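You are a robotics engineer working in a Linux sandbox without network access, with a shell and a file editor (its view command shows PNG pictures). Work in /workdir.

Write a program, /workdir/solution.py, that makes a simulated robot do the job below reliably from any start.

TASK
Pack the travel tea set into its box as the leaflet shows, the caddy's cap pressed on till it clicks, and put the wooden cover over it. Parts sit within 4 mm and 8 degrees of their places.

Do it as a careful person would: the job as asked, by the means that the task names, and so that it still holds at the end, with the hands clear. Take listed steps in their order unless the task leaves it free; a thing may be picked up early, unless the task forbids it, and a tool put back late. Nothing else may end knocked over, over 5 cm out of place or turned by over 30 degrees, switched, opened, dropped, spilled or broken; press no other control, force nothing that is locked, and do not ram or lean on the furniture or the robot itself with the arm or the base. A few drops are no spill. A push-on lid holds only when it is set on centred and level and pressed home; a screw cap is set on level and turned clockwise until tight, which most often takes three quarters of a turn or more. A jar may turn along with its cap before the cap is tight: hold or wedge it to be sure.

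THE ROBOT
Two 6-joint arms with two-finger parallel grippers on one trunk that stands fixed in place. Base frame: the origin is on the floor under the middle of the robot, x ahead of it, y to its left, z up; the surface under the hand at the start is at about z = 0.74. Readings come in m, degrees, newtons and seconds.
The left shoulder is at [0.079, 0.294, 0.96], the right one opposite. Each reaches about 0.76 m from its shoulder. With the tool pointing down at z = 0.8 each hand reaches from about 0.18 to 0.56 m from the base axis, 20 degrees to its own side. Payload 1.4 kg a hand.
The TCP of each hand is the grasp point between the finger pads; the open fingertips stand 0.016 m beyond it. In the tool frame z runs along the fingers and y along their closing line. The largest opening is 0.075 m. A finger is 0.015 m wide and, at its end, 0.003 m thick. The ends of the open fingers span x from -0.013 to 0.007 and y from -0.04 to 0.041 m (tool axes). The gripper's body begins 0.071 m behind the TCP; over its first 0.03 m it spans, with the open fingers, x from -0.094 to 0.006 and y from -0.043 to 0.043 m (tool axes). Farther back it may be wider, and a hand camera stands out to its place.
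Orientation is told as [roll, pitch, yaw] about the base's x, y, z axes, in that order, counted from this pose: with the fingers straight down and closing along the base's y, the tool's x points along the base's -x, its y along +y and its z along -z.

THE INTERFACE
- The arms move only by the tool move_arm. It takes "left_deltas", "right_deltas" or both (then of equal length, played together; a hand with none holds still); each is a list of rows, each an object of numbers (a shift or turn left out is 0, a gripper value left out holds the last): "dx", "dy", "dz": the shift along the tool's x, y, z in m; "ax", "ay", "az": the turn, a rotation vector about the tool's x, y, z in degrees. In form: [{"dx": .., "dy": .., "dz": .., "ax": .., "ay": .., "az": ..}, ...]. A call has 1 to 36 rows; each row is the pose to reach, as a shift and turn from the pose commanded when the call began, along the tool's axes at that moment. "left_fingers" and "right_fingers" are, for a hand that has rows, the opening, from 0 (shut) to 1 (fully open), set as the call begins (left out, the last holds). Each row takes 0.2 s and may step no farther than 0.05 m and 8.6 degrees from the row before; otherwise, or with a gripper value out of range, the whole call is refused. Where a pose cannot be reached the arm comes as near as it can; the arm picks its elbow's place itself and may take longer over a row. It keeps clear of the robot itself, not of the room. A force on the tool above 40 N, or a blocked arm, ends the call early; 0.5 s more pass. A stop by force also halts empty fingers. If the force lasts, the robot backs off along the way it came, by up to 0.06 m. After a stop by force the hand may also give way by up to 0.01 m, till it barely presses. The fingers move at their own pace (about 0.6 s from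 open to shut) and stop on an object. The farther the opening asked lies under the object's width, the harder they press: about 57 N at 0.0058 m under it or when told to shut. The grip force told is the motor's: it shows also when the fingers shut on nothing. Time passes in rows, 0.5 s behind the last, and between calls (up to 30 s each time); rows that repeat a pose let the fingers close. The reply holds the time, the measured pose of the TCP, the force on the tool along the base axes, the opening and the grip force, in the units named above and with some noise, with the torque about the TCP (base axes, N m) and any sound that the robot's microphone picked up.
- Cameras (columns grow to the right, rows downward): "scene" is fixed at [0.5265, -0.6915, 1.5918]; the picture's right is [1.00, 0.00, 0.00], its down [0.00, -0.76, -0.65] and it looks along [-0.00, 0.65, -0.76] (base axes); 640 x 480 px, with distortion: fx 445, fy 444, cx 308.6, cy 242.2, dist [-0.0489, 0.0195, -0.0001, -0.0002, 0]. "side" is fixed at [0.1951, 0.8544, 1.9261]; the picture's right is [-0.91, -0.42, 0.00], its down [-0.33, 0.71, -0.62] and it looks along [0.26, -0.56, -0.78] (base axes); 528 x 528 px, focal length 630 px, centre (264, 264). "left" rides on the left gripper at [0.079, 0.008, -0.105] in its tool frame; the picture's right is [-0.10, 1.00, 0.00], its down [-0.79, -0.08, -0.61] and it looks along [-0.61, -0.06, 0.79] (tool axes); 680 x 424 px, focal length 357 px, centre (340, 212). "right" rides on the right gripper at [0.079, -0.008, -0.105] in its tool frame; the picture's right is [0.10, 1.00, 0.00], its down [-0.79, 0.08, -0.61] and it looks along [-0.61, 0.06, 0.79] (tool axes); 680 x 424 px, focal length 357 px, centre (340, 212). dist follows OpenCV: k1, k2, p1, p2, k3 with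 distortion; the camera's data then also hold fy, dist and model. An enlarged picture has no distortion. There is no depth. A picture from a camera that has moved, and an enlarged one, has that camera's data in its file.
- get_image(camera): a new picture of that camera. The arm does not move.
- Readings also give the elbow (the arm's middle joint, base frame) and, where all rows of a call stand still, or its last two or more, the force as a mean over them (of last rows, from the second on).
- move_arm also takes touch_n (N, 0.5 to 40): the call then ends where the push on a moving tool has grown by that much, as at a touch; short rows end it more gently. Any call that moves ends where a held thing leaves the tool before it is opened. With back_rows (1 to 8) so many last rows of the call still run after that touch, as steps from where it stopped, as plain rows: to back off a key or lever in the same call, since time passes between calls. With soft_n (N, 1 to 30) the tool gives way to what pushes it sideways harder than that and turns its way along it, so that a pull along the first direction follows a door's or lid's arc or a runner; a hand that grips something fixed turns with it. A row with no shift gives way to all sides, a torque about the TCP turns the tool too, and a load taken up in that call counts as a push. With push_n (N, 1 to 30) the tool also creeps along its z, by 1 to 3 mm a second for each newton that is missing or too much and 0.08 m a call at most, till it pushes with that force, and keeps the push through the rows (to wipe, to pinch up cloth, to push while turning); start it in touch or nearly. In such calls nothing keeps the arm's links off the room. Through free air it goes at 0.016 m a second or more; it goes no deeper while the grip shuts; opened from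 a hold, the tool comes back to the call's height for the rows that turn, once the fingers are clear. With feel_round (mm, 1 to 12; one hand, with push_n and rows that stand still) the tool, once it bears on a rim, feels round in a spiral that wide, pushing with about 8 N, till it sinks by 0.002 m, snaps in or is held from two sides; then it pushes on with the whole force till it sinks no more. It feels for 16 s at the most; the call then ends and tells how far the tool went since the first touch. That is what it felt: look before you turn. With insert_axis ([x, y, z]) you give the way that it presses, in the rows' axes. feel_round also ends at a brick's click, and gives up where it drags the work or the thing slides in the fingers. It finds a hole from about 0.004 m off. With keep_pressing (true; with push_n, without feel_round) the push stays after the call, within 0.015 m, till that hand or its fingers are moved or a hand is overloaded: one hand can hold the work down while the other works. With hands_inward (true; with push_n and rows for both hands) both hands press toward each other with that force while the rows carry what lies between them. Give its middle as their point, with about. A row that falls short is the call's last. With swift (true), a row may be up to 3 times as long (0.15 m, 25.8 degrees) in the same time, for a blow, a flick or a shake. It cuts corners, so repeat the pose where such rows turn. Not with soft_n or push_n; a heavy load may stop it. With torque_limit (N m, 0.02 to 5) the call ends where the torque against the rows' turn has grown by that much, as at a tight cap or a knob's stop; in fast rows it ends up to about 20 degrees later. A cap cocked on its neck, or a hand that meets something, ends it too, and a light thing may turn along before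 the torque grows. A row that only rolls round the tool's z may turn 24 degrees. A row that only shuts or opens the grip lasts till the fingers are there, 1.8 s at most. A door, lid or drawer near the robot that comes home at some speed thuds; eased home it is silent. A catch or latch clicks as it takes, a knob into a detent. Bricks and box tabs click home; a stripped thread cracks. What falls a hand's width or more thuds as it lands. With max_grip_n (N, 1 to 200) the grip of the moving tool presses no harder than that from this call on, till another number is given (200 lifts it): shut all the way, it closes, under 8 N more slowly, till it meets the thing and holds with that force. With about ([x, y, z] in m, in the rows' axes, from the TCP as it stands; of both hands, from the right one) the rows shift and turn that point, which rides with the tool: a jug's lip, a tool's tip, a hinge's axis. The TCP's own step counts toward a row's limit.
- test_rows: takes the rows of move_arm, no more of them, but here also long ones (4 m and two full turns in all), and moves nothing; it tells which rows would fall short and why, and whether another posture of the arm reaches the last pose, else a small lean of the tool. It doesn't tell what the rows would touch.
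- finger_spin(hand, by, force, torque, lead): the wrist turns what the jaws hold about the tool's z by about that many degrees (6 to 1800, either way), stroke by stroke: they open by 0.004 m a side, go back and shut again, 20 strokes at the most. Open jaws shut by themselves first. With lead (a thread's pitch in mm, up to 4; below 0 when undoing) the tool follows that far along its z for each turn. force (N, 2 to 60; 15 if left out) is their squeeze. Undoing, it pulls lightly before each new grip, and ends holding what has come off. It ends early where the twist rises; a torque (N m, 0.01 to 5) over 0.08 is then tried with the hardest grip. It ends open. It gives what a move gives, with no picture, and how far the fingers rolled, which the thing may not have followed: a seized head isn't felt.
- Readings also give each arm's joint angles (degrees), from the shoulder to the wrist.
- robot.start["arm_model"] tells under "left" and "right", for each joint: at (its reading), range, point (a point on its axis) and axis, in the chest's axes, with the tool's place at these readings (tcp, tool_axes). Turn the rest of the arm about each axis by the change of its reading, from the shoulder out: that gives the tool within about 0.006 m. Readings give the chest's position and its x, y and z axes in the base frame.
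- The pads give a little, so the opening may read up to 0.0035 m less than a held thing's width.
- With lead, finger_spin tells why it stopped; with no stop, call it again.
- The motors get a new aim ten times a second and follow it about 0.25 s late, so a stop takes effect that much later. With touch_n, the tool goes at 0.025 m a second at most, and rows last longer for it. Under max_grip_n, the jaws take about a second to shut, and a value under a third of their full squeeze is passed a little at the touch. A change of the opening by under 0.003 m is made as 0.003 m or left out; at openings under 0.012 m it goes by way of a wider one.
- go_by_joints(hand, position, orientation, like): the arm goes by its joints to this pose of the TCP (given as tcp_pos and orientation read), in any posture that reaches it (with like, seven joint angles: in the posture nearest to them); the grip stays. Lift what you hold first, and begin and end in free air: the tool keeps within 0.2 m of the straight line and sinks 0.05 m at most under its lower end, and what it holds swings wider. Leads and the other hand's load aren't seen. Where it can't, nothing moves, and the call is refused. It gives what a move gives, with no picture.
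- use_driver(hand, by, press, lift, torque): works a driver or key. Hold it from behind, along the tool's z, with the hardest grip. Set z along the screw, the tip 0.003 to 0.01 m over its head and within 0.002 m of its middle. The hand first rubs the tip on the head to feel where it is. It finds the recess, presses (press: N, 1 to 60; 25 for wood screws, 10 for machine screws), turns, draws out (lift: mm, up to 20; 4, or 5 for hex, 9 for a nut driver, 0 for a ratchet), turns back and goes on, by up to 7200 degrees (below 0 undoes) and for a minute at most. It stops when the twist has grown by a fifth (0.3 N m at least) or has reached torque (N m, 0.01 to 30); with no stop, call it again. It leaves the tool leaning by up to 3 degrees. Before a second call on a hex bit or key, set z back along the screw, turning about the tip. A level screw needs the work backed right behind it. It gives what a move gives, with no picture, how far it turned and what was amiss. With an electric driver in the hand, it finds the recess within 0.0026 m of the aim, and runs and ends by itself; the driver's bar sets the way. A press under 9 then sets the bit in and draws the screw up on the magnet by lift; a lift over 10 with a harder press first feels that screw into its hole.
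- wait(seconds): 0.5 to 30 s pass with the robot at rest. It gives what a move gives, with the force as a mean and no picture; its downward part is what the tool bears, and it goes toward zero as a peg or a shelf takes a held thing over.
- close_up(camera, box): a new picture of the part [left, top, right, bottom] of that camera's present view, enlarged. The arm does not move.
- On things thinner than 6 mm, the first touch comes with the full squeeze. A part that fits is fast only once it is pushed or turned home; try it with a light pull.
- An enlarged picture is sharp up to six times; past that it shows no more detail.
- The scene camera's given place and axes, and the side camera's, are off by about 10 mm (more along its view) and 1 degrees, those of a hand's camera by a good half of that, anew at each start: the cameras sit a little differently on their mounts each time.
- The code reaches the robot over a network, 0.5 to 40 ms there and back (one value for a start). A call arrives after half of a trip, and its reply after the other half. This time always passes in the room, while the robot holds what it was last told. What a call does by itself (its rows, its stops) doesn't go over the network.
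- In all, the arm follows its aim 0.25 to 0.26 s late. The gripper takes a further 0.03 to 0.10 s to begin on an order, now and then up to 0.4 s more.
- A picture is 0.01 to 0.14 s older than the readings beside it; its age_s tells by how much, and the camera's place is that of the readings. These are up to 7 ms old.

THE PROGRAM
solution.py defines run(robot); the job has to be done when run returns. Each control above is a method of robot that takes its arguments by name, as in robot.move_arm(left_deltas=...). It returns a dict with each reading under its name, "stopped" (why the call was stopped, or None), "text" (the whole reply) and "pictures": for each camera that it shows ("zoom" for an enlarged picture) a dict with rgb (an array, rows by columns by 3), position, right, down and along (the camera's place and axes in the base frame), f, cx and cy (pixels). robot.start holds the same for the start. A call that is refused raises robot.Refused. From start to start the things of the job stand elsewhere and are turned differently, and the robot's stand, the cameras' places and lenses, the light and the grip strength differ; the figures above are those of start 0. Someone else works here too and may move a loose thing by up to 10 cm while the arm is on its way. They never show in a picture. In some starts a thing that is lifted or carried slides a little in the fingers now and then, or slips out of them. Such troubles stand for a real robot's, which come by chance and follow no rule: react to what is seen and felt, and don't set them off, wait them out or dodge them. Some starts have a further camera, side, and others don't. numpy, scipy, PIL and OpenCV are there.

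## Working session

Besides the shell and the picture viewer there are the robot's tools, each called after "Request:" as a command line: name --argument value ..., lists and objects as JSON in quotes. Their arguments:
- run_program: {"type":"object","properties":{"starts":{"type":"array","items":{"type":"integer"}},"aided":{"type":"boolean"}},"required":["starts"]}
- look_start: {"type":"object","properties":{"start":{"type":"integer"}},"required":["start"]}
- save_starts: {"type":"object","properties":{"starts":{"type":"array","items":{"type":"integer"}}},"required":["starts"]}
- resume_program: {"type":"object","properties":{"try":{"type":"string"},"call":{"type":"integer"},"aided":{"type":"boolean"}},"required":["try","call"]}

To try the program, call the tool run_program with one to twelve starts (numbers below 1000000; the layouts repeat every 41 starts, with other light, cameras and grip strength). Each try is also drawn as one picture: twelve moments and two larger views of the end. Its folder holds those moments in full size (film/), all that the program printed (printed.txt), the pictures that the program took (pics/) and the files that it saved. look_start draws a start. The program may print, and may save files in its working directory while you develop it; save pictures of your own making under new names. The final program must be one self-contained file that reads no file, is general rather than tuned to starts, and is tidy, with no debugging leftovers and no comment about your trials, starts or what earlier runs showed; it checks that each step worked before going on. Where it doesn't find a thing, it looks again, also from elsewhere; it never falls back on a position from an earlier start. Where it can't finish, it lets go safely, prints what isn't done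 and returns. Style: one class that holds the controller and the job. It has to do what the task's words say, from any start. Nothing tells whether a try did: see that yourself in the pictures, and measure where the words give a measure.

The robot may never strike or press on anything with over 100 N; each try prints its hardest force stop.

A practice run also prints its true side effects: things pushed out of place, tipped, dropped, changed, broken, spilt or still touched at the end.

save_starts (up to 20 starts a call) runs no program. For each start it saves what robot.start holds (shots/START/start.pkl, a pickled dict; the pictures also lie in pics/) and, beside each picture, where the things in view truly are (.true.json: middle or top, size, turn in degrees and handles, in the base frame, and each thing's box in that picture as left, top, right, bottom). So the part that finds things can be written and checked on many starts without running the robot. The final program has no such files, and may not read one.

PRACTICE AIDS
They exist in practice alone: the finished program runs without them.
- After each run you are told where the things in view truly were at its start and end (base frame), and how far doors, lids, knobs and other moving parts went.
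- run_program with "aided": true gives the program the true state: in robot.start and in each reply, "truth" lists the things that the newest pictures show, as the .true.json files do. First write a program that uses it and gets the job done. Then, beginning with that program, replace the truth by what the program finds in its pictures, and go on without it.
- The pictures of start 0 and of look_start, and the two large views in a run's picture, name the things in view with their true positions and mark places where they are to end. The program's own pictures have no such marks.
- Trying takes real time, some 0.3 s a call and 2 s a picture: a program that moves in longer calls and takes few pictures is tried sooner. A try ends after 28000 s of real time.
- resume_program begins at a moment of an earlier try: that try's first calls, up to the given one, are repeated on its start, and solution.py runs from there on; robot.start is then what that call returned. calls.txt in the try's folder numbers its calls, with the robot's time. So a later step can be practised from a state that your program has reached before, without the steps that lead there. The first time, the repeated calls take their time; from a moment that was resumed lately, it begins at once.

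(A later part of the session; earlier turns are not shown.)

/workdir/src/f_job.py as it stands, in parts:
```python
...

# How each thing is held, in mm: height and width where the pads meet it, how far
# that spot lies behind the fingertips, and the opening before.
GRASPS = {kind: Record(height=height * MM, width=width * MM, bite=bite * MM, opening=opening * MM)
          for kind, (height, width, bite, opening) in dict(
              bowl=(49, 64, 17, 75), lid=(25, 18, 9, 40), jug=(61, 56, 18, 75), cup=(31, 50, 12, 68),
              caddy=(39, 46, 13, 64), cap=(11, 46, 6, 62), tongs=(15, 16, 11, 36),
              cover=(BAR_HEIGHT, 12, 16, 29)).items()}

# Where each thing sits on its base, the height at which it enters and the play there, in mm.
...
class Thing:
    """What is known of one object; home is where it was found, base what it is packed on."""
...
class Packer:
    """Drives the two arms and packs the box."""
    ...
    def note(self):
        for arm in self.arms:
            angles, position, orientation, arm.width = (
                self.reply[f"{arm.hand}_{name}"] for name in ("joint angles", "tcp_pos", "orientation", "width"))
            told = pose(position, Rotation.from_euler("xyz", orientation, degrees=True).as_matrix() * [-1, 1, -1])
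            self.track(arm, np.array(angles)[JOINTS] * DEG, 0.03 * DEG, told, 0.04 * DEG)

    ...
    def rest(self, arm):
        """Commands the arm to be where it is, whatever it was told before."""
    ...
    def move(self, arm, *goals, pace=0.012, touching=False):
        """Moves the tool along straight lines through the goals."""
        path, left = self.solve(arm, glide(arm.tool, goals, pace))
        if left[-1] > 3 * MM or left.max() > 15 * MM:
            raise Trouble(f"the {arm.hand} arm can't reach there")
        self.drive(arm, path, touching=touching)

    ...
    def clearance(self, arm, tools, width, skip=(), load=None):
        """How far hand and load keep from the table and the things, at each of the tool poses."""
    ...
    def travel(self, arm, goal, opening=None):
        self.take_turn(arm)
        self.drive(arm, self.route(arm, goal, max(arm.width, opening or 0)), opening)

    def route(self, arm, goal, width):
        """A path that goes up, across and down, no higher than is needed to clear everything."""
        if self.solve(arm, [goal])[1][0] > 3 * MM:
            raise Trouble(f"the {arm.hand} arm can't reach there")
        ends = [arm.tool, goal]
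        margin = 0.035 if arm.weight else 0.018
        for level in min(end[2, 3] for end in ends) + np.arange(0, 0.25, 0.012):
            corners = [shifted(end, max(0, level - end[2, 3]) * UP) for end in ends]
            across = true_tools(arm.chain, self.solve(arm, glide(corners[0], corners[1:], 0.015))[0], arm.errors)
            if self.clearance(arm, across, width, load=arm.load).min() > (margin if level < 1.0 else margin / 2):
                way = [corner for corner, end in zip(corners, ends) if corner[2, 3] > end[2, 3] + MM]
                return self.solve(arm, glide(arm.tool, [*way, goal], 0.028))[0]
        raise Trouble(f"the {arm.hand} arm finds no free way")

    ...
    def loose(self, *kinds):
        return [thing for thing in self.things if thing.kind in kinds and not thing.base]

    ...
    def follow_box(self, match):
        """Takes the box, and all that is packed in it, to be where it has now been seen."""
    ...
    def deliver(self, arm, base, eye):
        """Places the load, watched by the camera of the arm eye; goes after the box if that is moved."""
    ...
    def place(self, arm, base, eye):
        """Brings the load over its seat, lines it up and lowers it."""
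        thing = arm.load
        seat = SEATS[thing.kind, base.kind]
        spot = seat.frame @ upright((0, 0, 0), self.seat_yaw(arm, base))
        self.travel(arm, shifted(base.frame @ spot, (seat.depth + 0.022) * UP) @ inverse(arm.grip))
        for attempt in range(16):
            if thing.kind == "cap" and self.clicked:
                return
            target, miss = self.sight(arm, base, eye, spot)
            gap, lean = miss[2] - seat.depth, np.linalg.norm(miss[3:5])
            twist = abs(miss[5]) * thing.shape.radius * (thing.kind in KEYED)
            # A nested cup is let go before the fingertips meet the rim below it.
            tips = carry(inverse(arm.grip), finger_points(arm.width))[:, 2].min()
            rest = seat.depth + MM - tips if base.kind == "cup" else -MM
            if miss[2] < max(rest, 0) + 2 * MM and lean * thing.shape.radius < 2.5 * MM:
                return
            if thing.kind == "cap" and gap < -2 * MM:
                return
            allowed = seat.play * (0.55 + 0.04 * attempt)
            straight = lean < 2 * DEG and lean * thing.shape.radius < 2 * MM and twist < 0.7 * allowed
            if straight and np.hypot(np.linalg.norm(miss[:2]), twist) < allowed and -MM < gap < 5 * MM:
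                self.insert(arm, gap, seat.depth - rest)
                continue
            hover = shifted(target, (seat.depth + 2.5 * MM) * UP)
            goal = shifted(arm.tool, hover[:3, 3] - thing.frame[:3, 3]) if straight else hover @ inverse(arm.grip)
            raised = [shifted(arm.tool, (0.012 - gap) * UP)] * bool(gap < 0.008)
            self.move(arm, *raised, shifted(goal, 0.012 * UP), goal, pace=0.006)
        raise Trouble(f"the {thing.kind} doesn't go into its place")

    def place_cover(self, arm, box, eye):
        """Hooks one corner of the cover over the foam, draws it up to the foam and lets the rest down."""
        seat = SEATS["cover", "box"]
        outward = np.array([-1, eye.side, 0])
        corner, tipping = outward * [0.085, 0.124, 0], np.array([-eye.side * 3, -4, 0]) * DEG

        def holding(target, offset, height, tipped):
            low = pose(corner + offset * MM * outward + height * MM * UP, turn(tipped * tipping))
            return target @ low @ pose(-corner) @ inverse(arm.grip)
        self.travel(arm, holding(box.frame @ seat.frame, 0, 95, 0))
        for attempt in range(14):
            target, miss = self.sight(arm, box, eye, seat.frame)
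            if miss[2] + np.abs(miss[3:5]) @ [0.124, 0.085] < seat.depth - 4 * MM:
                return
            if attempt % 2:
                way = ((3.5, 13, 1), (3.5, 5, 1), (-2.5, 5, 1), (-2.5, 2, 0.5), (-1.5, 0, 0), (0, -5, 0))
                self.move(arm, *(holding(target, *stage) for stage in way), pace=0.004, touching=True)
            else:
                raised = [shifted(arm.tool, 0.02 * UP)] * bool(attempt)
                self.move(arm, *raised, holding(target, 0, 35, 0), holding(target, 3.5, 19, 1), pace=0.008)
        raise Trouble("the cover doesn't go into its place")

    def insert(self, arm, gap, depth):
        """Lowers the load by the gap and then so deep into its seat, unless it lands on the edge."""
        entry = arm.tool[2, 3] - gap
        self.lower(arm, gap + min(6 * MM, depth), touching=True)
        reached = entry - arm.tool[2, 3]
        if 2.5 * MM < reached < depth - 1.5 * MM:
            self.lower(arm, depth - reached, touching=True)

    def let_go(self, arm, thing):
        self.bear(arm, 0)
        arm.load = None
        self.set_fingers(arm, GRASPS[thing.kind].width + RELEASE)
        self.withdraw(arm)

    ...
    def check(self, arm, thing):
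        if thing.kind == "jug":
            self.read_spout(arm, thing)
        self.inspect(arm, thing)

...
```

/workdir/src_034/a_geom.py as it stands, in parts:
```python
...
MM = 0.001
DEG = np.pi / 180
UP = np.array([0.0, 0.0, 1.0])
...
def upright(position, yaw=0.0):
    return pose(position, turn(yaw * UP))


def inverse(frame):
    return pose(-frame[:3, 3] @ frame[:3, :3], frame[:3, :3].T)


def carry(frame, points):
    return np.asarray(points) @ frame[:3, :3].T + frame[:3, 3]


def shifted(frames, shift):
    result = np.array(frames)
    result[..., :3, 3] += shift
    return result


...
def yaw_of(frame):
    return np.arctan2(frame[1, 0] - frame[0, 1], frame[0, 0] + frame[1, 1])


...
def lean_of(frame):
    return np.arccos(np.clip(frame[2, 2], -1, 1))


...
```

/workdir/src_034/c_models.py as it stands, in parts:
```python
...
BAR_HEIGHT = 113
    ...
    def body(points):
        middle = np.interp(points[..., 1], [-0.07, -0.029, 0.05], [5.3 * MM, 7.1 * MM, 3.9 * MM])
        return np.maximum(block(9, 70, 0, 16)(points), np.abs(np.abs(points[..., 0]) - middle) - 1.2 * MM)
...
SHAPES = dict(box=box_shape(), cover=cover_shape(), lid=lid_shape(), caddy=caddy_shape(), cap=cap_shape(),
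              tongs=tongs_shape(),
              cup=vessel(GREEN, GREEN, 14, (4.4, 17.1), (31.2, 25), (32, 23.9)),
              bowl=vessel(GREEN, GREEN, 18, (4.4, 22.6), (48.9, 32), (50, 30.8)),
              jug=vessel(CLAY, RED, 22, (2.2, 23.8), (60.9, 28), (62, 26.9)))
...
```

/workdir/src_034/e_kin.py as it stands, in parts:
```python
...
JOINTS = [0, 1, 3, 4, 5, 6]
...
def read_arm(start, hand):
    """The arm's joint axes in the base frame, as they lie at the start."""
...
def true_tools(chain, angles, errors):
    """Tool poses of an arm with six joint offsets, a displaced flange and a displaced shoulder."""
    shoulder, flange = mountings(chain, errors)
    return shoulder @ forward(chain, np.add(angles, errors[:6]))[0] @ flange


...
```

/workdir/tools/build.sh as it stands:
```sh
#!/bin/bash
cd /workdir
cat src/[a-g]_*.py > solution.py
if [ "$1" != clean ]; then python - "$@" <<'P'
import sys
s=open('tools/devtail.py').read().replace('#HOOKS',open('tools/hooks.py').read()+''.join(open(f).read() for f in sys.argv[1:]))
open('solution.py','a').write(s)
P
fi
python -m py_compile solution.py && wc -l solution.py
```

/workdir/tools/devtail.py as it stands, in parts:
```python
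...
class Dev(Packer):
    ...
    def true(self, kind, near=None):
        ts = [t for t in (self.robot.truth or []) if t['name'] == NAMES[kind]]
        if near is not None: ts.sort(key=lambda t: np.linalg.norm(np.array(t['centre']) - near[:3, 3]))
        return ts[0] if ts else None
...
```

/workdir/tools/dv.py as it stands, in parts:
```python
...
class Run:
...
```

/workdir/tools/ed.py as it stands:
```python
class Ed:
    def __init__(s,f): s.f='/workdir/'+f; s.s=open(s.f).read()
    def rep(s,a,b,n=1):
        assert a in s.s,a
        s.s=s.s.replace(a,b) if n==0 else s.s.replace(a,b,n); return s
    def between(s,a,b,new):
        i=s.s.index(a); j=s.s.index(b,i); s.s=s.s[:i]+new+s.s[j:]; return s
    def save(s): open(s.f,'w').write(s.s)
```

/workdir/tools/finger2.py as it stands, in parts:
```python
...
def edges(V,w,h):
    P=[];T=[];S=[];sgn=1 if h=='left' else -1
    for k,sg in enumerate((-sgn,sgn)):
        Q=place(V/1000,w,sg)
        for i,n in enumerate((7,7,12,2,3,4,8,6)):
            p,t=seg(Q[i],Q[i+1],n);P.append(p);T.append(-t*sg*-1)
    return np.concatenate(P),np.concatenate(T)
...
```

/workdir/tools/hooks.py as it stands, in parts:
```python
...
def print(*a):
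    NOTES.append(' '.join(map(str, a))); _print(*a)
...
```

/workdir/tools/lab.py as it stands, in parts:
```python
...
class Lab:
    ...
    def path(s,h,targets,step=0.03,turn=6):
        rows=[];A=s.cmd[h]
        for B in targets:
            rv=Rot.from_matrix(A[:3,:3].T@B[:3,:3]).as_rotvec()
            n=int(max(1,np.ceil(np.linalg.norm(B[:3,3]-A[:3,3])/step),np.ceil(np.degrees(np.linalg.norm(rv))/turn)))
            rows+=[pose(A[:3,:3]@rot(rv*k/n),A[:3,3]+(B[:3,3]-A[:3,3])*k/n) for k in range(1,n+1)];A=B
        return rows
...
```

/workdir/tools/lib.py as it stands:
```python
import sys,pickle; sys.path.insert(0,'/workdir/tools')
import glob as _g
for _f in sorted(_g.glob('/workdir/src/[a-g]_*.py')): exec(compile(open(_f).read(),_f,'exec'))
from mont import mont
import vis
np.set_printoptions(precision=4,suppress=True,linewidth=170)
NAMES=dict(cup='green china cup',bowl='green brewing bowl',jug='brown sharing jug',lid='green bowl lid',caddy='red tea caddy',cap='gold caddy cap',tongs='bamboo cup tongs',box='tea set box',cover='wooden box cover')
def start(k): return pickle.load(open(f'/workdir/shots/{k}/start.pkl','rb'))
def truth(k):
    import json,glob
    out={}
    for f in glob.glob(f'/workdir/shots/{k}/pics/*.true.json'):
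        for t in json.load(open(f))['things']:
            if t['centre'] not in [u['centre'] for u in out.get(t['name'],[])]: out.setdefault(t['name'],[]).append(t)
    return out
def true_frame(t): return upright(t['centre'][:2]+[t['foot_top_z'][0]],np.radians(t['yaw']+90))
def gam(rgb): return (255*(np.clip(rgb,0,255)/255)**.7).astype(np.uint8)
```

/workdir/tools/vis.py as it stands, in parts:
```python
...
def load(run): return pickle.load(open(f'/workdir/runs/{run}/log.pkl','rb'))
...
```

Request:
run_program --starts '[40]' --aided true

```text
start 40: the program ran to its end; ended at 512 s after 279 calls; force stops 0; side effects: none; picture: runs/035_start40/film.png
truly, at the start (base frame, m): tea set box middle [0.46, 0.04, 0.756], turned -90.0 degrees; green brewing bowl middle [0.52, -0.349, 0.769], turned 4.0 degrees; green bowl lid middle [0.503, 0.35, 0.758], turned 2.0 degrees; brown sharing jug middle [0.496, 0.441, 0.775], turned -88.0 degrees; green china cup middle [0.503, 0.258, 0.76], turned 2.0 degrees; green china cup middle [0.406, 0.436, 0.76], turned 2.0 degrees; green china cup middle [0.407, 0.346, 0.76], turned 2.0 degrees; green china cup middle [0.413, 0.256, 0.76], turned 2.0 degrees; red tea caddy middle [0.5, -0.168, 0.774], turned 4.0 degrees; bamboo cup tongs middle [0.422, -0.266, 0.752], turned -82.0 degrees; wooden box cover middle [0.659, 0.048, 0.801], turned -91.0 degrees; gold caddy cap middle [0.508, -0.254, 0.752], turned 4.0 degrees; cream tea tray middle [0.467, 0.348, 0.747], turned -88.0 degrees; cream tea tray middle [0.477, -0.262, 0.747], turned -86.0 degrees
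truly, at the end (base frame, m): tea set box middle [0.46, 0.04, 0.756], turned -90.0 degrees; green brewing bowl middle [0.5, 0.119, 0.777], turned 54.0 degrees; green bowl lid middle [0.5, 0.119, 0.81], turned -27.0 degrees; brown sharing jug middle [0.499, 0.04, 0.783], turned -88.0 degrees; green china cup middle [0.418, 0.122, 0.778], turned -21.0 degrees; green china cup middle [0.417, 0.122, 0.798], turned -52.0 degrees; green china cup middle [0.417, 0.122, 0.788], turned -40.0 degrees; green china cup middle [0.417, 0.122, 0.768], turned -19.0 degrees; red tea caddy middle [0.5, -0.042, 0.782], turned 12.0 degrees; bamboo cup tongs middle [0.413, 0.004, 0.774], turned -90.0 degrees; wooden box cover middle [0.459, 0.04, 0.813], turned -90.0 degrees; gold caddy cap middle [0.5, -0.042, 0.811], turned 33.0 degrees; striped towel middle [0.484, -0.531, 0.755], its own corners [[0.614, -0.496, 0.741], [0.363, -0.429, 0.741], [0.366, -0.636, 0.741], [0.618, -0.623, 0.744]], 34% lying open; cream tea tray middle [0.467, 0.348, 0.747], turned -88.0 degrees; cream tea tray middle [0.477, -0.262, 0.747], turned -86.0 degrees; green t-shirt middle [0.523, 0.668, 0.746], its own corners (two of the hem, then the upper outer ends) [[0.681, 0.717, 0.749], [0.68, 0.624, 0.747], [0.578, 0.57, 0.75], [0.578, 0.767, 0.737]], the middle of its top edge [0.706, 0.671, 0.742], 27% lying open
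VERDICT OK 
real 792 cpu 85 sim 512.2 calls 278
```

```bash
cd /workdir; cat > solution.py <<'E'
def run(robot):
    print(robot.start['text'][:1500])
    print([(t['name'], t['centre'], t['tilt'], t['yaw']) for t in robot.start.get('truth') or [] if t['name'][:3] in ('tea', 'bam', 'cre')])
    for c in ('scene', 'side', 'right'):
        r = robot.get_image(camera=c)
    print([(t['name'], t['centre'], t['tilt'], t['yaw']) for t in r.get('truth') or [] if t['name'][:3] in ('tea', 'bam', 'cre')])
E
cat runs/034_start40/pics/277_right.json | cut -c1-600
```

```text
{"position": [0.4439, -0.3781, 0.8671], "right": [-0.9648, -0.2534, -0.0694], "down": [-0.2132, 0.601, 0.7703], "along": [-0.1535, 0.758, -0.6339], "f": 356.6, "cx": 340.0, "cy": 212.0, "age_s": 0.046}
```

Request:
resume_program --try "034_start40" --call 241 --aided true

```text
start 40: the program ran to its end; ended at 439 s after 3 calls; force stops 0; side effects: set tongs is still touched; picture: runs/036_start40/film.png
truly, at the start (base frame, m): tea set box middle [0.46, 0.04, 0.756], turned -90.0 degrees; green brewing bowl middle [0.52, -0.349, 0.769], turned 4.0 degrees; green bowl lid middle [0.503, 0.35, 0.758], turned 2.0 degrees; brown sharing jug middle [0.496, 0.441, 0.775], turned -88.0 degrees; green china cup middle [0.503, 0.258, 0.76], turned 2.0 degrees; green china cup middle [0.406, 0.436, 0.76], turned 2.0 degrees; green china cup middle [0.407, 0.346, 0.76], turned 2.0 degrees; green china cup middle [0.413, 0.256, 0.76], turned 2.0 degrees; red tea caddy middle [0.5, -0.168, 0.774], turned 4.0 degrees; bamboo cup tongs middle [0.422, -0.266, 0.752], turned -82.0 degrees; wooden box cover middle [0.659, 0.048, 0.801], turned -91.0 degrees; gold caddy cap middle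 [0.508, -0.254, 0.752], turned 4.0 degrees; cream tea tray middle [0.467, 0.348, 0.747], turned -88.0 degrees; cream tea tray middle [0.477, -0.262, 0.747], turned -86.0 degrees
truly, at the end (base frame, m): tea set box middle [0.471, 0.146, 0.756], turned -95.0 degrees; green bowl lid middle [0.518, 0.219, 0.81], turned -29.0 degrees; brown sharing jug middle [0.509, 0.141, 0.783], turned -94.0 degrees; green china cup middle [0.437, 0.23, 0.778], turned -34.0 degrees; green china cup middle [0.437, 0.23, 0.798], turned -58.0 degrees; green china cup middle [0.438, 0.23, 0.788], turned -34.0 degrees; green china cup middle [0.436, 0.23, 0.768], turned -22.0 degrees; red tea caddy middle [0.503, 0.059, 0.782], turned 3.0 degrees; bamboo cup tongs middle [0.412, -0.034, 0.799], turned -92.0 degrees; wooden box cover middle [0.659, 0.048, 0.801], turned -91.0 degrees; gold caddy cap middle [0.503, 0.059, 0.811], turned 26.0 degrees; cream tea tray middle [0.477, -0.262, 0.747], turned -86.0 degrees; cream tea tray middle [0.483, 0.42, 0.747], turned -95.0 degrees; green t-shirt middle [0.527, 0.679, 0.744], its own corners (two of the hem, then the upper outer ends) [[0.687, 0.722, 0.75], [0.682, 0.627, 0.746], [0.578, 0.581, 0.754], [0.587, 0.77, 0.728]], the middle of its top edge [0.709, 0.672, 0.743], 26% lying open
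t: 438.5
left_tcp_pos: [0.2978, 0.455, 0.9613]
left_orientation: [0.6, -11.6, 27.1]
left_force: [-1.1, -0.9, -0.1]
left_ft_torque: [0.02, -0.05, 0.01]
left_width: 0.0625
left_grip_force: 0.1
left_joint angles: [-32.6, 1.5, 0.0, 106.5, 60.5, 89.5, -5.4]
left_elbow: [0.0827, 0.3141, 1.2242]
right_tcp_pos: [0.4095, -0.0286, 0.8257]
right_orientation: [-2.3, -10.2, 89.3]
right_force: [-0.6, -4.9, 5.1]
right_ft_torque: [0.0, 0.07, 0.01]
right_width: 0.0146
right_grip_force: 56.0
right_joint angles: [39.8, 42.4, 0.0, 81.0, 48.3, 83.8, -48.8]
right_elbow: [0.2121, -0.1731, 1.1551]
right joints allow a turn about the tool's z of: [170.0, -70.0]
chest position: [0.0, -0.0002, 0.9601]
chest axes: [[1.0, 0.0, 0.0], [0.0, 1.0, 0.0001], [0.0, -0.0001, 1.0]]
[('tea set box', [0.471, 0.146, 0.756], 0, -95.0), ('bamboo cup tongs', [0.412, -0.034, 0.799], 27, -92.0), ('cream tea tray', [0.477, -0.262, 0.747], 0, -86.0), ('cream tea tray', [0.483, 0.42, 0.747], 0, -95.0)]
[('tea set box', [0.471, 0.146, 0.756], 0, -95.0), ('bamboo cup tongs', [0.412, -0.034, 0.799], 27, -92.0), ('cream tea tray', [0.477, -0.262, 0.747], 0, -86.0), ('cream tea tray', [0.483, 0.42, 0.747], 0, -95.0)]
```

```bash
cd /workdir; cat > solution.py <<'E'
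def run(robot):
    print(robot.start['text'][:300])
    print([(t['name'], t['centre'], t['tilt'], t['yaw']) for t in robot.start.get('truth') or [] if t['name'][:3] in ('tea', 'bam')])
    r = robot.wait(seconds=0.5)
    print(r['right_tcp_pos'], r['right_orientation'])
    print([(t['name'], t['centre'], t['tilt'], t['yaw']) for t in r.get('truth') or [] if t['name'][:3] in ('tea', 'bam')])
E
python - <<'E'
import pickle,numpy as np,sys
sys.path.insert(0,'/workdir/tools')
E
for f in runs/03[015]_*/notes.txt; do awk -v f=$f '/picked tongs/{t=1; p=$0; next} t&&/miss/{print substr(f,6,12), substr(p,index(p,"tilt"),70), "|", substr($0,index($0,"miss"),95); t=0}' $f; done | cut -c1-190
```

```text
030_start16/ tilt 14 w 15.0 calls 8 [-0.1  0.4  0.3  0.1  0.4  0.6] | miss [ 0.2 -0.9 27.5  0.4 -0.3  0.1] grip [-0.1 -0.3  0.1 -0.2 -0.2 -0.1] sag [ 0.  -0.  -0.4  
030_start17/ tilt 14 w 14.9 calls 8 [ 0.4  1.9 -0.6  0.7 -0.4 -7.5] | miss [ 0.1 -1.8 29.2 -0.1 -0.1 -0.2] grip [ 0.  -0.1 -0.   0.2 -0.2  0. ] sag [-0.  -0.2  0.  -
030_start18/ tilt 14 w 15.0 calls 8 [-0.3 -0.9 -0.   0.  -0.5 -6.7] | miss [-0.3 -0.9 30.1 -0.3 -0.4 -0. ] grip [ 0.1 -0.2  0.2 -0.2 -0.3 -0. ] sag [-0.   0.  -0.3  
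030_start20/ tilt 14 w 15.0 calls 8 [ 0.2  0.1  0.4  0.4 -0.6 -0.8] | miss [-0.9  0.6 27.2  0.2 -0.2 -0.1] grip [-0.  -0.1 -0.  -0.  -0.3  0.1] sag [ 0.1 -0.1 -0.2  
030_start21/ tilt 14 w 14.9 calls 8 [ 0.2  0.2  0.4  0.1 -0.2 -0.7] | miss [-0.5 -1.3 28.3 -0.3 -0.3  0.2] grip [ 0.  -0.2  0.  -0.  -0.2  0. ] sag [-0.  -0.  -0.   
030_start22/ tilt 14 w 14.6 calls 8 [-0.3 -1.5  0.5 -0.5  1.   0.4] | miss [ 0.1 -0.5 28.2 -0.2 -0.2  0.6] grip [-0.1 -0.5  0.1 -0.1  0.  -0.1] sag [-0.  -0.  -0.1 -
030_start23/ tilt 14 w 15.0 calls 8 [-0.2  0.5  0.4  0.  -0.4  0.4] | miss [ 0.2 -1.8 27.5 -0.1 -0.1 -0.2] grip [ 0.   0.1 -0.4  0.3 -0.1  0. ] sag [ 0.  -0.1 -0.1  
030_start24/ tilt 14 w 14.6 calls 8 [-0.3 -1.   0.   0.  -0.8 -6.8] | miss [ 1.5  2.6 30.9  0.2 -0.7 -0.2] grip [ 0.   0.  -0.1  0.1 -0.4 -0.1] sag [-0.  -0.2 -0.   
030_start25/ tilt 14 w 15.0 calls 8 [-0.4 -1.8  0.9 -0.5 -0.2  0.6] | miss [-0.2  1.3 29.9  0.3 -0.6  0. ] grip [-0.   0.2 -0.5  0.3 -0.3 -0.1] sag [-0.  -0.1  0.1  
030_start26/ tilt 14 w 15.0 calls 8 [-0.1  0.8  0.7 -0.2 -0.6 -0.2] | miss [ 1.2 -2.3 31.  -0.2 -0.6 -0.3] grip [ 0.  -0.1 -0.  -0.  -0.2 -0.1] sag [-0.   0.1 -0.3  
030_start28/ tilt 14 w 14.7 calls 8 [-0.1  0.6  0.4 -0.5 -0.5  0.4] | miss [-0.1 -1.  29.   0.3 -0.5  0.1] grip [-0.   0.2 -0.6  0.3 -0.3 -0.1] sag [-0.  -0.1 -0.1  
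030_start29/ tilt 14 w 15.1 calls 8 [ 0.3  0.5  1.3  0.3 -0.6 -1.1] | miss [ 0.8  1.4 30.3  0.2 -0.2  0.2] grip [-0.1 -0.  -0.3  0.  -0.2  0. ] sag [-0.  -0.1 -0.1  
031_start28/ tilt 14 w 14.7 calls 8 [-0.3  0.7 -0.9  0.1 -0.5  0.6] | miss [-0.2  0.4 28.8  0.2 -0.4  0.2] grip [ 0.   0.  -0.2  0.  -0.2 -0.1] sag [ 0.  -0.1  0.  -
031_start42/ tilt 14 w 13.3 calls 8 [ 0.  -0.8 -1.9 -1.6  0.9  0.1] | miss [ 1.3  2.5 28.5  0.5 -0.4  0.2] grip [-0.1  0.2  0.1  0.  -0.  -0.1] sag [-0.1 -0.  -0.2  
031_start43/ tilt 14 w 14.8 calls 8 [-0.1  0.7  0.2  0.4 -0.6 -0.2] | miss [ 1.6 -1.1 29.2  0.  -0.4 -0. ] grip [ 0.  -0.2  0.  -0.1 -0.1  0. ] sag [ 0.  -0.1 -0.2 -
031_start45/ tilt 14 w 14.8 calls 8 [-0.1  1.4  0.2  0.1  0.7  0.2] | miss [-1.  -0.  28.6  0.1 -0.5  0.3] grip [-0.   0.1 -0.9 -0.3 -0.2 -0. ] sag [-0.1 -0.1 -0.4  
031_start48/ tilt 14 w 15.1 calls 8 [ 0.1  1.4 -0.6  0.7 -0.5 -1.1] | miss [ 1.1 -0.1 30.9 -0.3 -0.7  0.3] grip [ 0.1 -0.6  0.7 -0.6 -0.2  0.1] sag [-0.   0.  -0.2  
031_start50/ tilt 14 w 14.7 calls 8 [ 0.  -1.7  1.2 -0.4 -0.6  0.1] | miss [-0.4  0.6 31.2  0.1 -0.3  0.2] grip [-0.   0.1 -0.4  0.1 -0.1 -0. ] sag [-0.  -0.3  0.  -
031_start56/ tilt 14 w 12.9 calls 8 [-0.2 -4.1 -5.3 -1.1  0.1  0.1] | miss [ 0.7  0.4 28.4  0.4 -0.4 -0.1] grip [ 0.   0.3  0.2  0.2 -0.  -0.1] sag [ 0.  -0.2 -0.4  
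031_start71/ tilt 14 w 14.8 calls 8 [-0.1  0.4  0.9 -0.  -0.1 -0.3] | miss [ 0.1 -0.8 30.  -0.  -0.2 -0.3] grip [ 0.1 -0.2 -0.1  0.1 -0.2 -0.1] sag [-0.  -0.1 -0.1 -
031_start74/ tilt 14 w 15.0 calls 8 [ 0.1 -0.1  0.5  0.2 -0.4 -1.1] | miss [-1.  -1.9 28.4 -0.4 -0.   0.4] grip [ 0.  -0.1 -0.1  0.1 -0.2  0.1] sag [-0.  -0.1 -0.2  
031_start75/ tilt 14 w 14.8 calls 8 [-0.3 -1.3 -0.3 -0.5 -0.1  0.8] | miss [-1.3 -1.2 28.5  0.1 -0.3 -0.4] grip [-0.   0.4 -0.4  0.1 -0.4 -0.1] sag [-0.  -0.  -0.2  
031_start76/ tilt 14 w 14.7 calls 8 [-0.2  0.2 -0.1 -0.2 -0.2  0.3] | miss [ 0.3 -0.6 26.6  0.2 -0.2 -0.3] grip [-0.1  0.1 -0.6  0.2 -0.3 -0.1] sag [-0.  -0.2  0.1 -
031_start79/ tilt 14 w 15.0 calls 8 [ 0.3 -2.1  1.4 -0.2 -0.7 -0.6] | miss [ 0.7  0.5 29.2  0.3 -0.5 -0. ] grip [-0.1  0.3 -0.6  0.4 -0.2 -0.1] sag [-0.  -0.1 -0.2  
035_start40/ tilt 14 w 14.8 calls 8 [-0.2 -0.5 -0.7  0.6  0.2  0.1] | miss [-0.3 -1.4 29.1 -0.4  0.1  0.3] grip [ 0.1 -0.5  0.2 -0.3 -0.2  0. ] sag [ 0.  -0.1 -0.1  
```

Request:
resume_program --try "034_start40" --call 240 --aided true

```text
start 40: the program ran to its end; ended at 435 s after 1 calls; force stops 0; side effects: set tongs is still touched; picture: runs/037_start40/film.png
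truly, at the start (base frame, m): tea set box middle [0.46, 0.04, 0.756], turned -90.0 degrees; green brewing bowl middle [0.52, -0.349, 0.769], turned 4.0 degrees; green bowl lid middle [0.503, 0.35, 0.758], turned 2.0 degrees; brown sharing jug middle [0.496, 0.441, 0.775], turned -88.0 degrees; green china cup middle [0.503, 0.258, 0.76], turned 2.0 degrees; green china cup middle [0.406, 0.436, 0.76], turned 2.0 degrees; green china cup middle [0.407, 0.346, 0.76], turned 2.0 degrees; green china cup middle [0.413, 0.256, 0.76], turned 2.0 degrees; red tea caddy middle [0.5, -0.168, 0.774], turned 4.0 degrees; bamboo cup tongs middle [0.422, -0.266, 0.752], turned -82.0 degrees; wooden box cover middle [0.659, 0.048, 0.801], turned -91.0 degrees; gold caddy cap middle [0.508, -0.254, 0.752], turned 4.0 degrees; cream tea tray middle [0.467, 0.348, 0.747], turned -88.0 degrees; cream tea tray middle [0.477, -0.262, 0.747], turned -86.0 degrees
truly, at the end (base frame, m): tea set box middle [0.46, 0.04, 0.756], turned -90.0 degrees; green brewing bowl middle [0.499, 0.117, 0.777], turned 55.0 degrees; green bowl lid middle [0.5, 0.118, 0.81], turned -24.0 degrees; brown sharing jug middle [0.498, 0.039, 0.783], turned -89.0 degrees; green china cup middle [0.418, 0.121, 0.778], turned -29.0 degrees; green china cup middle [0.419, 0.121, 0.798], turned -53.0 degrees; green china cup middle [0.419, 0.121, 0.788], turned -29.0 degrees; green china cup middle [0.418, 0.121, 0.768], turned -17.0 degrees; red tea caddy middle [0.499, -0.043, 0.782], turned 8.0 degrees; bamboo cup tongs middle [0.421, -0.266, 0.769], turned -81.0 degrees; wooden box cover middle [0.659, 0.048, 0.801], turned -91.0 degrees; gold caddy cap middle [0.499, -0.043, 0.811], turned 31.0 degrees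; cream tea tray middle [0.477, -0.262, 0.747], turned -86.0 degrees; striped towel middle [0.484, -0.531, 0.755], its own corners [[0.614, -0.496, 0.741], [0.363, -0.429, 0.741], [0.366, -0.636, 0.741], [0.618, -0.623, 0.744]], 34% lying open; cream tea tray middle [0.467, 0.348, 0.747], turned -88.0 degrees; green t-shirt middle [0.523, 0.668, 0.746], its own corners (two of the hem, then the upper outer ends) [[0.681, 0.717, 0.749], [0.68, 0.624, 0.747], [0.578, 0.57, 0.75], [0.578, 0.767, 0.737]], the middle of its top edge [0.706, 0.671, 0.742], 27% lying open
taken
[('tea set box', [0.46, 0.04, 0.756], 0, -90.0), ('bamboo cup tongs', [0.421, -0.266, 0.769], 0, -81.0)]
[0.4246, -0.2786, 0.7828] [-2.8, -13.2, 99.9]
[('tea set box', [0.46, 0.04, 0.756], 0, -90.0), ('bamboo cup tongs', [0.421, -0.266, 0.769], 0, -81.0)]
```

```bash
cd /workdir; tools/build.sh >/dev/null; cat tools/dv.py | head -50; cat > tools/t30.py <<'E'
from dv import *
np.set_printoptions(precision=1,suppress=True,linewidth=220)
R=Run(sys.argv[1])
d=pickle.load(open(f'../runs/{sys.argv[1]}/dev.pkl','rb'))
v=[e for e in R.log if e['what']=='view' and e['load']=='tongs'][0]
dr=[e for e in R.log if e['what']=='drive' and e['n']>v['n']][0]
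hand=v['hand']; chain=read_arm(d['start'],hand); errors=[a for a in d['arms'] if a['hand']==hand][0]['errors']
tools=true_tools(chain,dr['path'],errors)
for t in tools:
    pts=carry(t@v['grip'],SHAPES['tongs'].edges[:,:3])
    print(t[:3,3]/MM, 'low',round(pts[:,2].min()/MM,1),'front y',round(pts[:,1].max()/MM), 'gap',round(SHAPES['box'].body(carry(inverse(v['box']),pts)).min()/MM,1))
E
cd tools; python t30.py 035_start40
```

```text
from lib import *
import glob,os
from PIL import Image
class Run:
    def __init__(s,name):
        s.dir=f'/workdir/runs/{name}' if os.path.isdir(f'/workdir/runs/{name}') else sorted(glob.glob(f'/workdir/runs/{name}*'))[-1]; d=pickle.load(open(s.dir+'/dev.pkl','rb')); s.log=d['log']; s.arms={a['hand']:Record(**a) for a in d['arms']}; s.start=d['start']
        s.views={e['n']:e for e in s.log if e['what']=='view'}
        s.files=dict(zip([e['n'] for e in s.log if e['what']=='call' and e['name'] in('get_image','close_up')][::-1],sorted([f for f in glob.glob(s.dir+'/pics/*.png') if '/000_' not in f and '_scene' not in f],key=lambda f:int(os.path.basename(f).split('_')[0]))[::-1]))
    def of(s,what): return [e for e in s.log if e['what']==what]
    def rgb(s,n): return np.array(Image.open(s.files[n]).convert('RGB'))
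    def view(s,n):
        e=s.views[n]; v=make_view(dict(rgb=s.rgb(n),f=e['focal'],cx=e['centre'][0]+.5,cy=e['centre'][1]+.5),e['camera']); hide_hand(v,e['tool'],e['width']); return v
    def fits(s,n): return [e for e in s.log if e['what']=='fit' and e['n']==n and e['kind']]
    def overlay(s,n,scale=1,which=None):
        v=s.view(n); im=cv2.resize(gam(s.rgb(n)),None,fx=scale,fy=scale,interpolation=cv2.INTER_CUBIC); best=[]
        for e in sorted(s.fits(n),key=lambda e:-e['match']['quality']*e['match']['count']):
            m=e['match']
            if m['count'] and not any(b['kind']==e['kind'] and np.linalg.norm(b['match']['frame'][:3,3]-m['frame'][:3,3])<(0.2 if e['kind'] in('box','cover') else 0.006 if e['kind']=='cup' else 0.02) for b in best) and (which is None or e['kind'] in which): best.append(e)
        for k,e in enumerate(best[:12]):
            m=e['match']; dots(im,v,SHAPES[e['kind']],m['frame'],[(SHAPES[a],b) for a,b in e['others'] if a],scale,COL[k%6])
            cv2.putText(im,f"{e['kind']} q{m['quality']:.2f} s{m['seen']:.2f} n{m['count']}",(4,28+14*k),0,0.45,COL[k%6],1,cv2.LINE_AA)
        return im
    def show(s,ns,cols=3,scale=0.8,zoom=1,which=None,crop=None): mont([s.overlay(n,zoom,which) for n in ns],'/workdir/view/m.png',cols,scale,[str(n) for n in ns],crop)
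COL=[(255,0,0),(0,255,255),(255,0,255),(255,255,0),(0,255,0),(80,120,255)]
def dots(im,v,model,frame,others=(),scale=1,col=(255,0,0)):
    P,_,_=facing_edges(v,model,frame,others); px=project(v,carry(frame,P)); vis.draw(im,px[in_sight(v,px)],col,scale,im); return im
U=np.repeat([MM,DEG],3)
if __name__=='__main__':
    R=Run(sys.argv[1]); ns=[int(a) for a in sys.argv[2:]] or list(R.views); R.show(ns,*( (1,1,2) if len(ns)==1 else (2,1) if len(ns)<=4 else (3,0.8) if len(ns)<=12 else (4,0.62)))
[ 410.2 -279.9  784.2] low 765.5 front y -196 gap 107.0
[ 410.2 -279.9  791.2] low 772.5 front y -196 gap 107.0
[ 410.2 -279.9  802.2] low 783.5 front y -196 gap 107.0
[ 410.2 -279.9  816.2] low 797.5 front y -196 gap 107.0
[ 410.2 -278.9  816.2] low 797.5 front y -195 gap 106.0
[ 410.  -271.9  816.2] low 797.5 front y -188 gap 99.0
[ 409.8 -264.   816.2] low 797.5 front y -180 gap 91.0
[ 409.4 -248.   816.2] low 797.5 front y -164 gap 75.0
[ 408.7 -220.   816.2] low 797.4 front y -136 gap 47.2
[ 407.9 -192.   816.2] low 797.3 front y -108 gap 31.6
[ 407.2 -164.   816.2] low 797.2 front y -80 gap 24.5
[ 406.5 -136.   816.2] low 797.1 front y -52 gap 24.4
[ 405.7 -108.   816.2] low 797.0 front y -24 gap 24.3
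[405.  -80.  816.2] low 796.9 front y 4 gap 24.2
[404.3 -52.  816.2] low 796.8 front y 32 gap 24.1
[403.6 -24.  816.2] low 796.7 front y 60 gap 24.0
[403.2 -10.  816.2] low 796.7 front y 74 gap 24.0
[403.2 -10.  814.3] low 794.8 front y 74 gap 22.1
```

```bash
cd /workdir; cat > /tmp/e.py <<'E'
import sys
sys.path.insert(0,'tools')
from ed import Ed
e=Ed('src/f_job.py')
e.rep("""# How each thing is held, in mm: height and width where the pads meet it, how far
# that spot lies behind the fingertips, and the opening before.
GRASPS = {kind: Record(height=height * MM, width=width * MM, bite=bite * MM, opening=opening * MM)
          for kind, (height, width, bite, opening) in dict(
              bowl=(49, 64, 17, 75), lid=(25, 18, 9, 40), jug=(61, 56, 18, 75), cup=(31, 50, 12, 68),
              caddy=(39, 46, 13, 64), cap=(11, 46, 6, 62), tongs=(15, 16, 11, 36),
              cover=(BAR_HEIGHT, 12, 16, 29)).items()}
""","""# How each thing is held, in mm: height and width where the pads meet it, how far that spot
# lies behind the fingertips, the opening before, and how far it may dip if it turns between the pads.
GRASPS = {kind: Record(height=height * MM, width=width * MM, bite=bite * MM, opening=opening * MM, dip=dip * MM)
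          for kind, (height, width, bite, opening, dip) in dict(
              bowl=(49, 64, 17, 75, 12), lid=(25, 18, 9, 40, 14), jug=(61, 56, 18, 75, 12), cup=(31, 50, 12, 68, 10),
              caddy=(39, 46, 13, 64, 10), cap=(11, 46, 6, 62, 10), tongs=(15, 16, 11, 36, 45),
              cover=(BAR_HEIGHT, 12, 16, 29, 24)).items()}
""")
e.rep("""        margin = 0.035 if arm.weight else 0.018
""","""        margin = 0.018 + (GRASPS[arm.load.kind].dip if arm.load else 0)
""")
e.rep("""        self.travel(arm, shifted(base.frame @ spot, (seat.depth + 0.022) * UP) @ inverse(arm.grip))
""","""        height = seat.depth + 0.012 + GRASPS[thing.kind].dip
        self.travel(arm, shifted(base.frame @ spot, height * UP) @ inverse(arm.grip))
""")
e.rep("holding(box.frame @ seat.frame, 0, 95, 0)","holding(box.frame @ seat.frame, 0, 100, 0)")
e.save()
E
python /tmp/e.py; tools/build.sh; cat tools/lib.py | head -20; cat > tools/t31.py <<'E'
from dv import *
import glob
np.set_printoptions(precision=1,suppress=True,linewidth=220)
class Rob:
    Refused=Exception
res={}
for dirn in sorted(glob.glob('../runs/03[01]_*')):
    d=pickle.load(open(dirn+'/dev.pkl','rb')); log=d['log']
    P=Packer.__new__(Packer)
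    prev={}
    for i,v in enumerate(log):
        if v['what']!='view': continue
        first=v['load'] and not prev.get(v['hand']); prev[v['hand']]=v['load']
        if not first: continue
        dr=next((e for e in log[i:] if e['what']=='drive'),None)
        a=[a for a in d['arms'] if a['hand']==v['hand']][0]
        arm=Record(**a); arm.chain=read_arm(d['start'],v['hand']); arm.angles=v['angles']; arm.tool=v['tool']; arm.grip=v['grip']; arm.width=v['width']
        P.things=[Thing(k,f) for k,f in v['things']]
        arm.load=min([t for t in P.things if t.kind==v['load']],key=lambda t:np.linalg.norm(t.frame[:3,3]-(arm.tool@arm.grip)[:3,3]))
        old=true_tools(arm.chain,dr['path'],arm.errors)
        k=v['load']; goal=shifted(old[-1],(GRASPS[k].dip-0.01 if k!='cover' else 0.005)*UP)
        try: path=P.route(arm,goal,arm.width)
        except Trouble as t: print(dirn,k,t); continue
        new=true_tools(arm.chain,path,arm.errors)
        lean=lambda T:max(lean_of(t@arm.grip) for t in T)/DEG
        step=lambda p:np.abs(np.diff(p,axis=0)).max()/DEG
        res.setdefault(k,[]).append((old[:,2,3].max()/MM,new[:,2,3].max()/MM,lean(old),lean(new),step(dr['path']),step(path)))
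for k,r in res.items():
    r=np.array(r); print(k,len(r),'mean',r.mean(0),'max',r.max(0))
E
cd tools; python t31.py
```

```text
1795 solution.py
import sys,pickle; sys.path.insert(0,'/workdir/tools')
import glob as _g
for _f in sorted(_g.glob('/workdir/src/[a-g]_*.py')): exec(compile(open(_f).read(),_f,'exec'))
from mont import mont
import vis
np.set_printoptions(precision=4,suppress=True,linewidth=170)
NAMES=dict(cup='green china cup',bowl='green brewing bowl',jug='brown sharing jug',lid='green bowl lid',caddy='red tea caddy',cap='gold caddy cap',tongs='bamboo cup tongs',box='tea set box',cover='wooden box cover')
def start(k): return pickle.load(open(f'/workdir/shots/{k}/start.pkl','rb'))
def truth(k):
    import json,glob
    out={}
    for f in glob.glob(f'/workdir/shots/{k}/pics/*.true.json'):
        for t in json.load(open(f))['things']:
            if t['centre'] not in [u['centre'] for u in out.get(t['name'],[])]: out.setdefault(t['name'],[]).append(t)
    return out
def true_frame(t): return upright(t['centre'][:2]+[t['foot_top_z'][0]],np.radians(t['yaw']+90))
def gam(rgb): return (255*(np.clip(rgb,0,255)/255)**.7).astype(np.uint8)
bowl 24 mean [868.3 880.3   0.8   0.9   8.3   8.6] max [873.1 885.1   1.2   1.3  10.   10.4]
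lid 24 mean [854.9 865.4   0.9   0.9   6.1   6.7] max [855.8 868.1   1.9   1.9   7.8   8.5]
jug 25 mean [897.4 910.    0.8   0.9   8.5   9. ] max [904.5 916.5   2.4   2.4  10.5  11.2]
cup 96 mean [843.9 858.1   0.7   0.7   5.4   6.1] max [862.2 871.6   2.7   2.7   9.6  10.7]
caddy 24 mean [827.9 884.2   0.9   0.9   3.9   5.7] max [836.6 889.3   1.1   1.1   6.    7.5]
cap 24 mean [851.4 865.8   0.8   0.8   4.2   5.3] max [852.8 868.3   1.5   1.5   5.1   5.7]
tongs 24 mean [815.5 902.1   0.7   0.7   5.    5.8] max [820.8 912.    1.9   1.9   5.6   6.2]
cover 27 mean [981.4 984.5   2.4   2.4  11.1  11.1] max [ 985.4 1005.6   14.9   14.9   14.6   14.6]
```

```bash
cd /workdir; cat > /tmp/e.py <<'E'
import sys
sys.path.insert(0,'tools')
from ed import Ed
e=Ed('src/f_job.py')
e.rep("""        margin = 0.018 + (GRASPS[arm.load.kind].dip if arm.load else 0)
""","""        dip = GRASPS[arm.load.kind].dip if arm.load else 0
""")
e.rep("""            if self.clearance(arm, across, width, load=arm.load).min() > (margin if level < 1.0 else margin / 2):
""","""            room = self.clearance(arm, shifted(across, -dip * UP), width, load=arm.load).min()
            if room > (0.018 if level < 1.0 else 0.009):
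""")
e.save()
E
python /tmp/e.py; tools/build.sh; cd tools; python t31.py
```

```text
1796 solution.py
bowl 24 mean [868.3 880.3   0.8   0.9   8.3   8.6] max [873.1 885.1   1.2   1.3  10.   10.4]
lid 24 mean [854.9 865.    0.9   0.9   6.1   6.6] max [855.8 868.1   1.9   1.9   7.8   8.5]
jug 25 mean [897.4 908.5   0.8   0.9   8.5   8.9] max [904.5 916.5   2.4   2.4  10.5  11.2]
cup 96 mean [843.9 850.9   0.7   0.7   5.4   5.7] max [862.2 871.6   2.7   2.7   9.6  10.7]
caddy 24 mean [827.9 837.8   0.9   0.9   3.9   4.2] max [836.6 841.3   1.1   1.1   6.    6. ]
cap 24 mean [851.4 865.8   0.8   0.8   4.2   5.3] max [852.8 868.3   1.5   1.5   5.1   5.7]
tongs 24 mean [815.5 860.6   0.7   0.7   5.    5.6] max [820.8 868.8   1.9   1.9   5.6   6. ]
cover 27 mean [981.4 983.6   2.4   2.4  11.1  11.1] max [985.4 993.6  14.9  14.9  14.6  14.6]
```

```bash
cd /workdir; grep "step tongs" runs/035_start40/notes.txt; n=$(grep "step tongs" runs/035_start40/notes.txt | tr -d '[]' | cut -d' ' -f1); cat > tools/h_r.py <<E
RESUME = ('035_start40', $n)
_adv = Dev.advance
def _advance(self):
    Dev.advance = _adv
    arm = self.arms[1]; thing = self.loose('tongs')[0]
    self.reply = self.robot.wait(seconds=0.5)
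    for a in self.arms: a.angles = np.array(self.reply[a.hand + '_joint angles'])[JOINTS] * DEG
    self.note()
    for a in self.arms[::-1]:
        a.command = a.angles
    self.rest(arm)
    thing.frame = shifted(thing.frame, 0.017 * UP)
    arm.load, arm.origin, arm.grip = thing, shifted(arm.tool, -0.017 * UP), inverse(arm.tool) @ thing.frame
    print(self.true('tongs'))
    try: self.deliver(arm, self.box, arm)
    finally: print(self.true('tongs'))
    thing.base, thing.checked = self.box, False
    self.let_go(arm, thing); self.check(arm, thing)
    raise SystemExit
Dev.advance = _advance
Dev.put_on_cover = lambda self: (_ for _ in ()).throw(SystemExit)
E
tools/build.sh tools/h_r.py
```

```text
[229] step tongs
1817 solution.py
```

Request:
resume_program --try "034_start40" --call 240 --aided true

```text
start 40: the program ran to its end; ended at 459 s after 15 calls; force stops 0; side effects: none; picture: runs/038_start40/film.png
truly, at the start (base frame, m): tea set box middle [0.46, 0.04, 0.756], turned -90.0 degrees; green brewing bowl middle [0.52, -0.349, 0.769], turned 4.0 degrees; green bowl lid middle [0.503, 0.35, 0.758], turned 2.0 degrees; brown sharing jug middle [0.496, 0.441, 0.775], turned -88.0 degrees; green china cup middle [0.503, 0.258, 0.76], turned 2.0 degrees; green china cup middle [0.406, 0.436, 0.76], turned 2.0 degrees; green china cup middle [0.407, 0.346, 0.76], turned 2.0 degrees; green china cup middle [0.413, 0.256, 0.76], turned 2.0 degrees; red tea caddy middle [0.5, -0.168, 0.774], turned 4.0 degrees; bamboo cup tongs middle [0.422, -0.266, 0.752], turned -82.0 degrees; wooden box cover middle [0.659, 0.048, 0.801], turned -91.0 degrees; gold caddy cap middle [0.508, -0.254, 0.752], turned 4.0 degrees; cream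 tea tray middle [0.467, 0.348, 0.747], turned -88.0 degrees; cream tea tray middle [0.477, -0.262, 0.747], turned -86.0 degrees
truly, at the end (base frame, m): tea set box middle [0.46, 0.04, 0.756], turned -90.0 degrees; green brewing bowl middle [0.499, 0.117, 0.777], turned 55.0 degrees; green bowl lid middle [0.5, 0.118, 0.81], turned -24.0 degrees; brown sharing jug middle [0.498, 0.039, 0.783], turned -89.0 degrees; green china cup middle [0.418, 0.121, 0.778], turned -29.0 degrees; green china cup middle [0.419, 0.121, 0.798], turned -53.0 degrees; green china cup middle [0.419, 0.121, 0.788], turned -29.0 degrees; green china cup middle [0.418, 0.121, 0.768], turned -17.0 degrees; red tea caddy middle [0.499, -0.043, 0.782], turned 8.0 degrees; bamboo cup tongs middle [0.412, 0.004, 0.774], turned -90.0 degrees; wooden box cover middle [0.659, 0.048, 0.801], turned -91.0 degrees; gold caddy cap middle [0.499, -0.043, 0.811], turned 31.0 degrees; cream tea tray middle [0.477, -0.262, 0.747], turned -86.0 degrees; cream tea tray middle [0.467, 0.348, 0.747], turned -88.0 degrees; green t-shirt middle [0.523, 0.668, 0.746], its own corners (two of the hem, then the upper outer ends) [[0.681, 0.717, 0.749], [0.68, 0.624, 0.747], [0.578, 0.57, 0.75], [0.578, 0.767, 0.737]], the middle of its top edge [0.706, 0.671, 0.742], 27% lying open
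   [231] !! go_by_joints []
{'name': 'bamboo cup tongs', 'centre': [0.421, -0.266, 0.769], 'size': [0.14, 0.017, 0.016], 'yaw': -81.0, 'tilt': 0, 'foot_top_z': [0.761, 0.778]}
{'name': 'bamboo cup tongs', 'centre': [0.412, 0.004, 0.774], 'size': [0.14, 0.017, 0.016], 'yaw': -90.0, 'tilt': 1, 'foot_top_z': [0.766, 0.783]}
VERDICT FAIL cover [199.    8.  -11.5] tilt 0 yaw -1.0
real 35 cpu 3 sim 458.1 calls 243
```

```bash
cd /workdir; cat > tools/h_r.py <<E
RESUME = ('035_start40', 229)
_adv = Dev.advance
def _advance(self):
    Dev.advance = _adv
    arm = self.arms[1]; thing = self.loose('tongs')[0]
    self.reply = self.robot.wait(seconds=0.5)
    for a in self.arms: a.angles = np.array(self.reply[a.hand + '_joint angles'])[JOINTS] * DEG
    self.note()
    for a in self.arms[::-1]:
        a.command = a.angles
    self.rest(arm)
    old = pickle.load(open('/workdir/runs/035_start40/dev.pkl', 'rb'))
    v = [e for e in old['log'] if e['what'] == 'view' and e['load'] == 'tongs'][0]
    arm.load, arm.origin, arm.grip = thing, shifted(v['tool'], -0.02 * UP), v['grip']
    self.move(arm, shifted(arm.tool, (0, -0.02, 0)), shifted(arm.tool, (0, -0.02, 0.06)))
    self.follow_box(Record(frame=upright(carry(self.box.frame, (0.011, 0.106, 0)), yaw_of(self.box.frame) - 5 * DEG)))
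    print(self.true('tongs'))
    try: self.deliver(arm, self.box, arm)
    finally: print(self.true('tongs'))
    thing.base, thing.checked = self.box, False
    self.let_go(arm, thing); self.check(arm, thing)
    raise SystemExit
Dev.advance = _advance
Dev.put_on_cover = lambda self: (_ for _ in ()).throw(SystemExit)
E
tools/build.sh tools/h_r.py
```

```text
1820 solution.py
```

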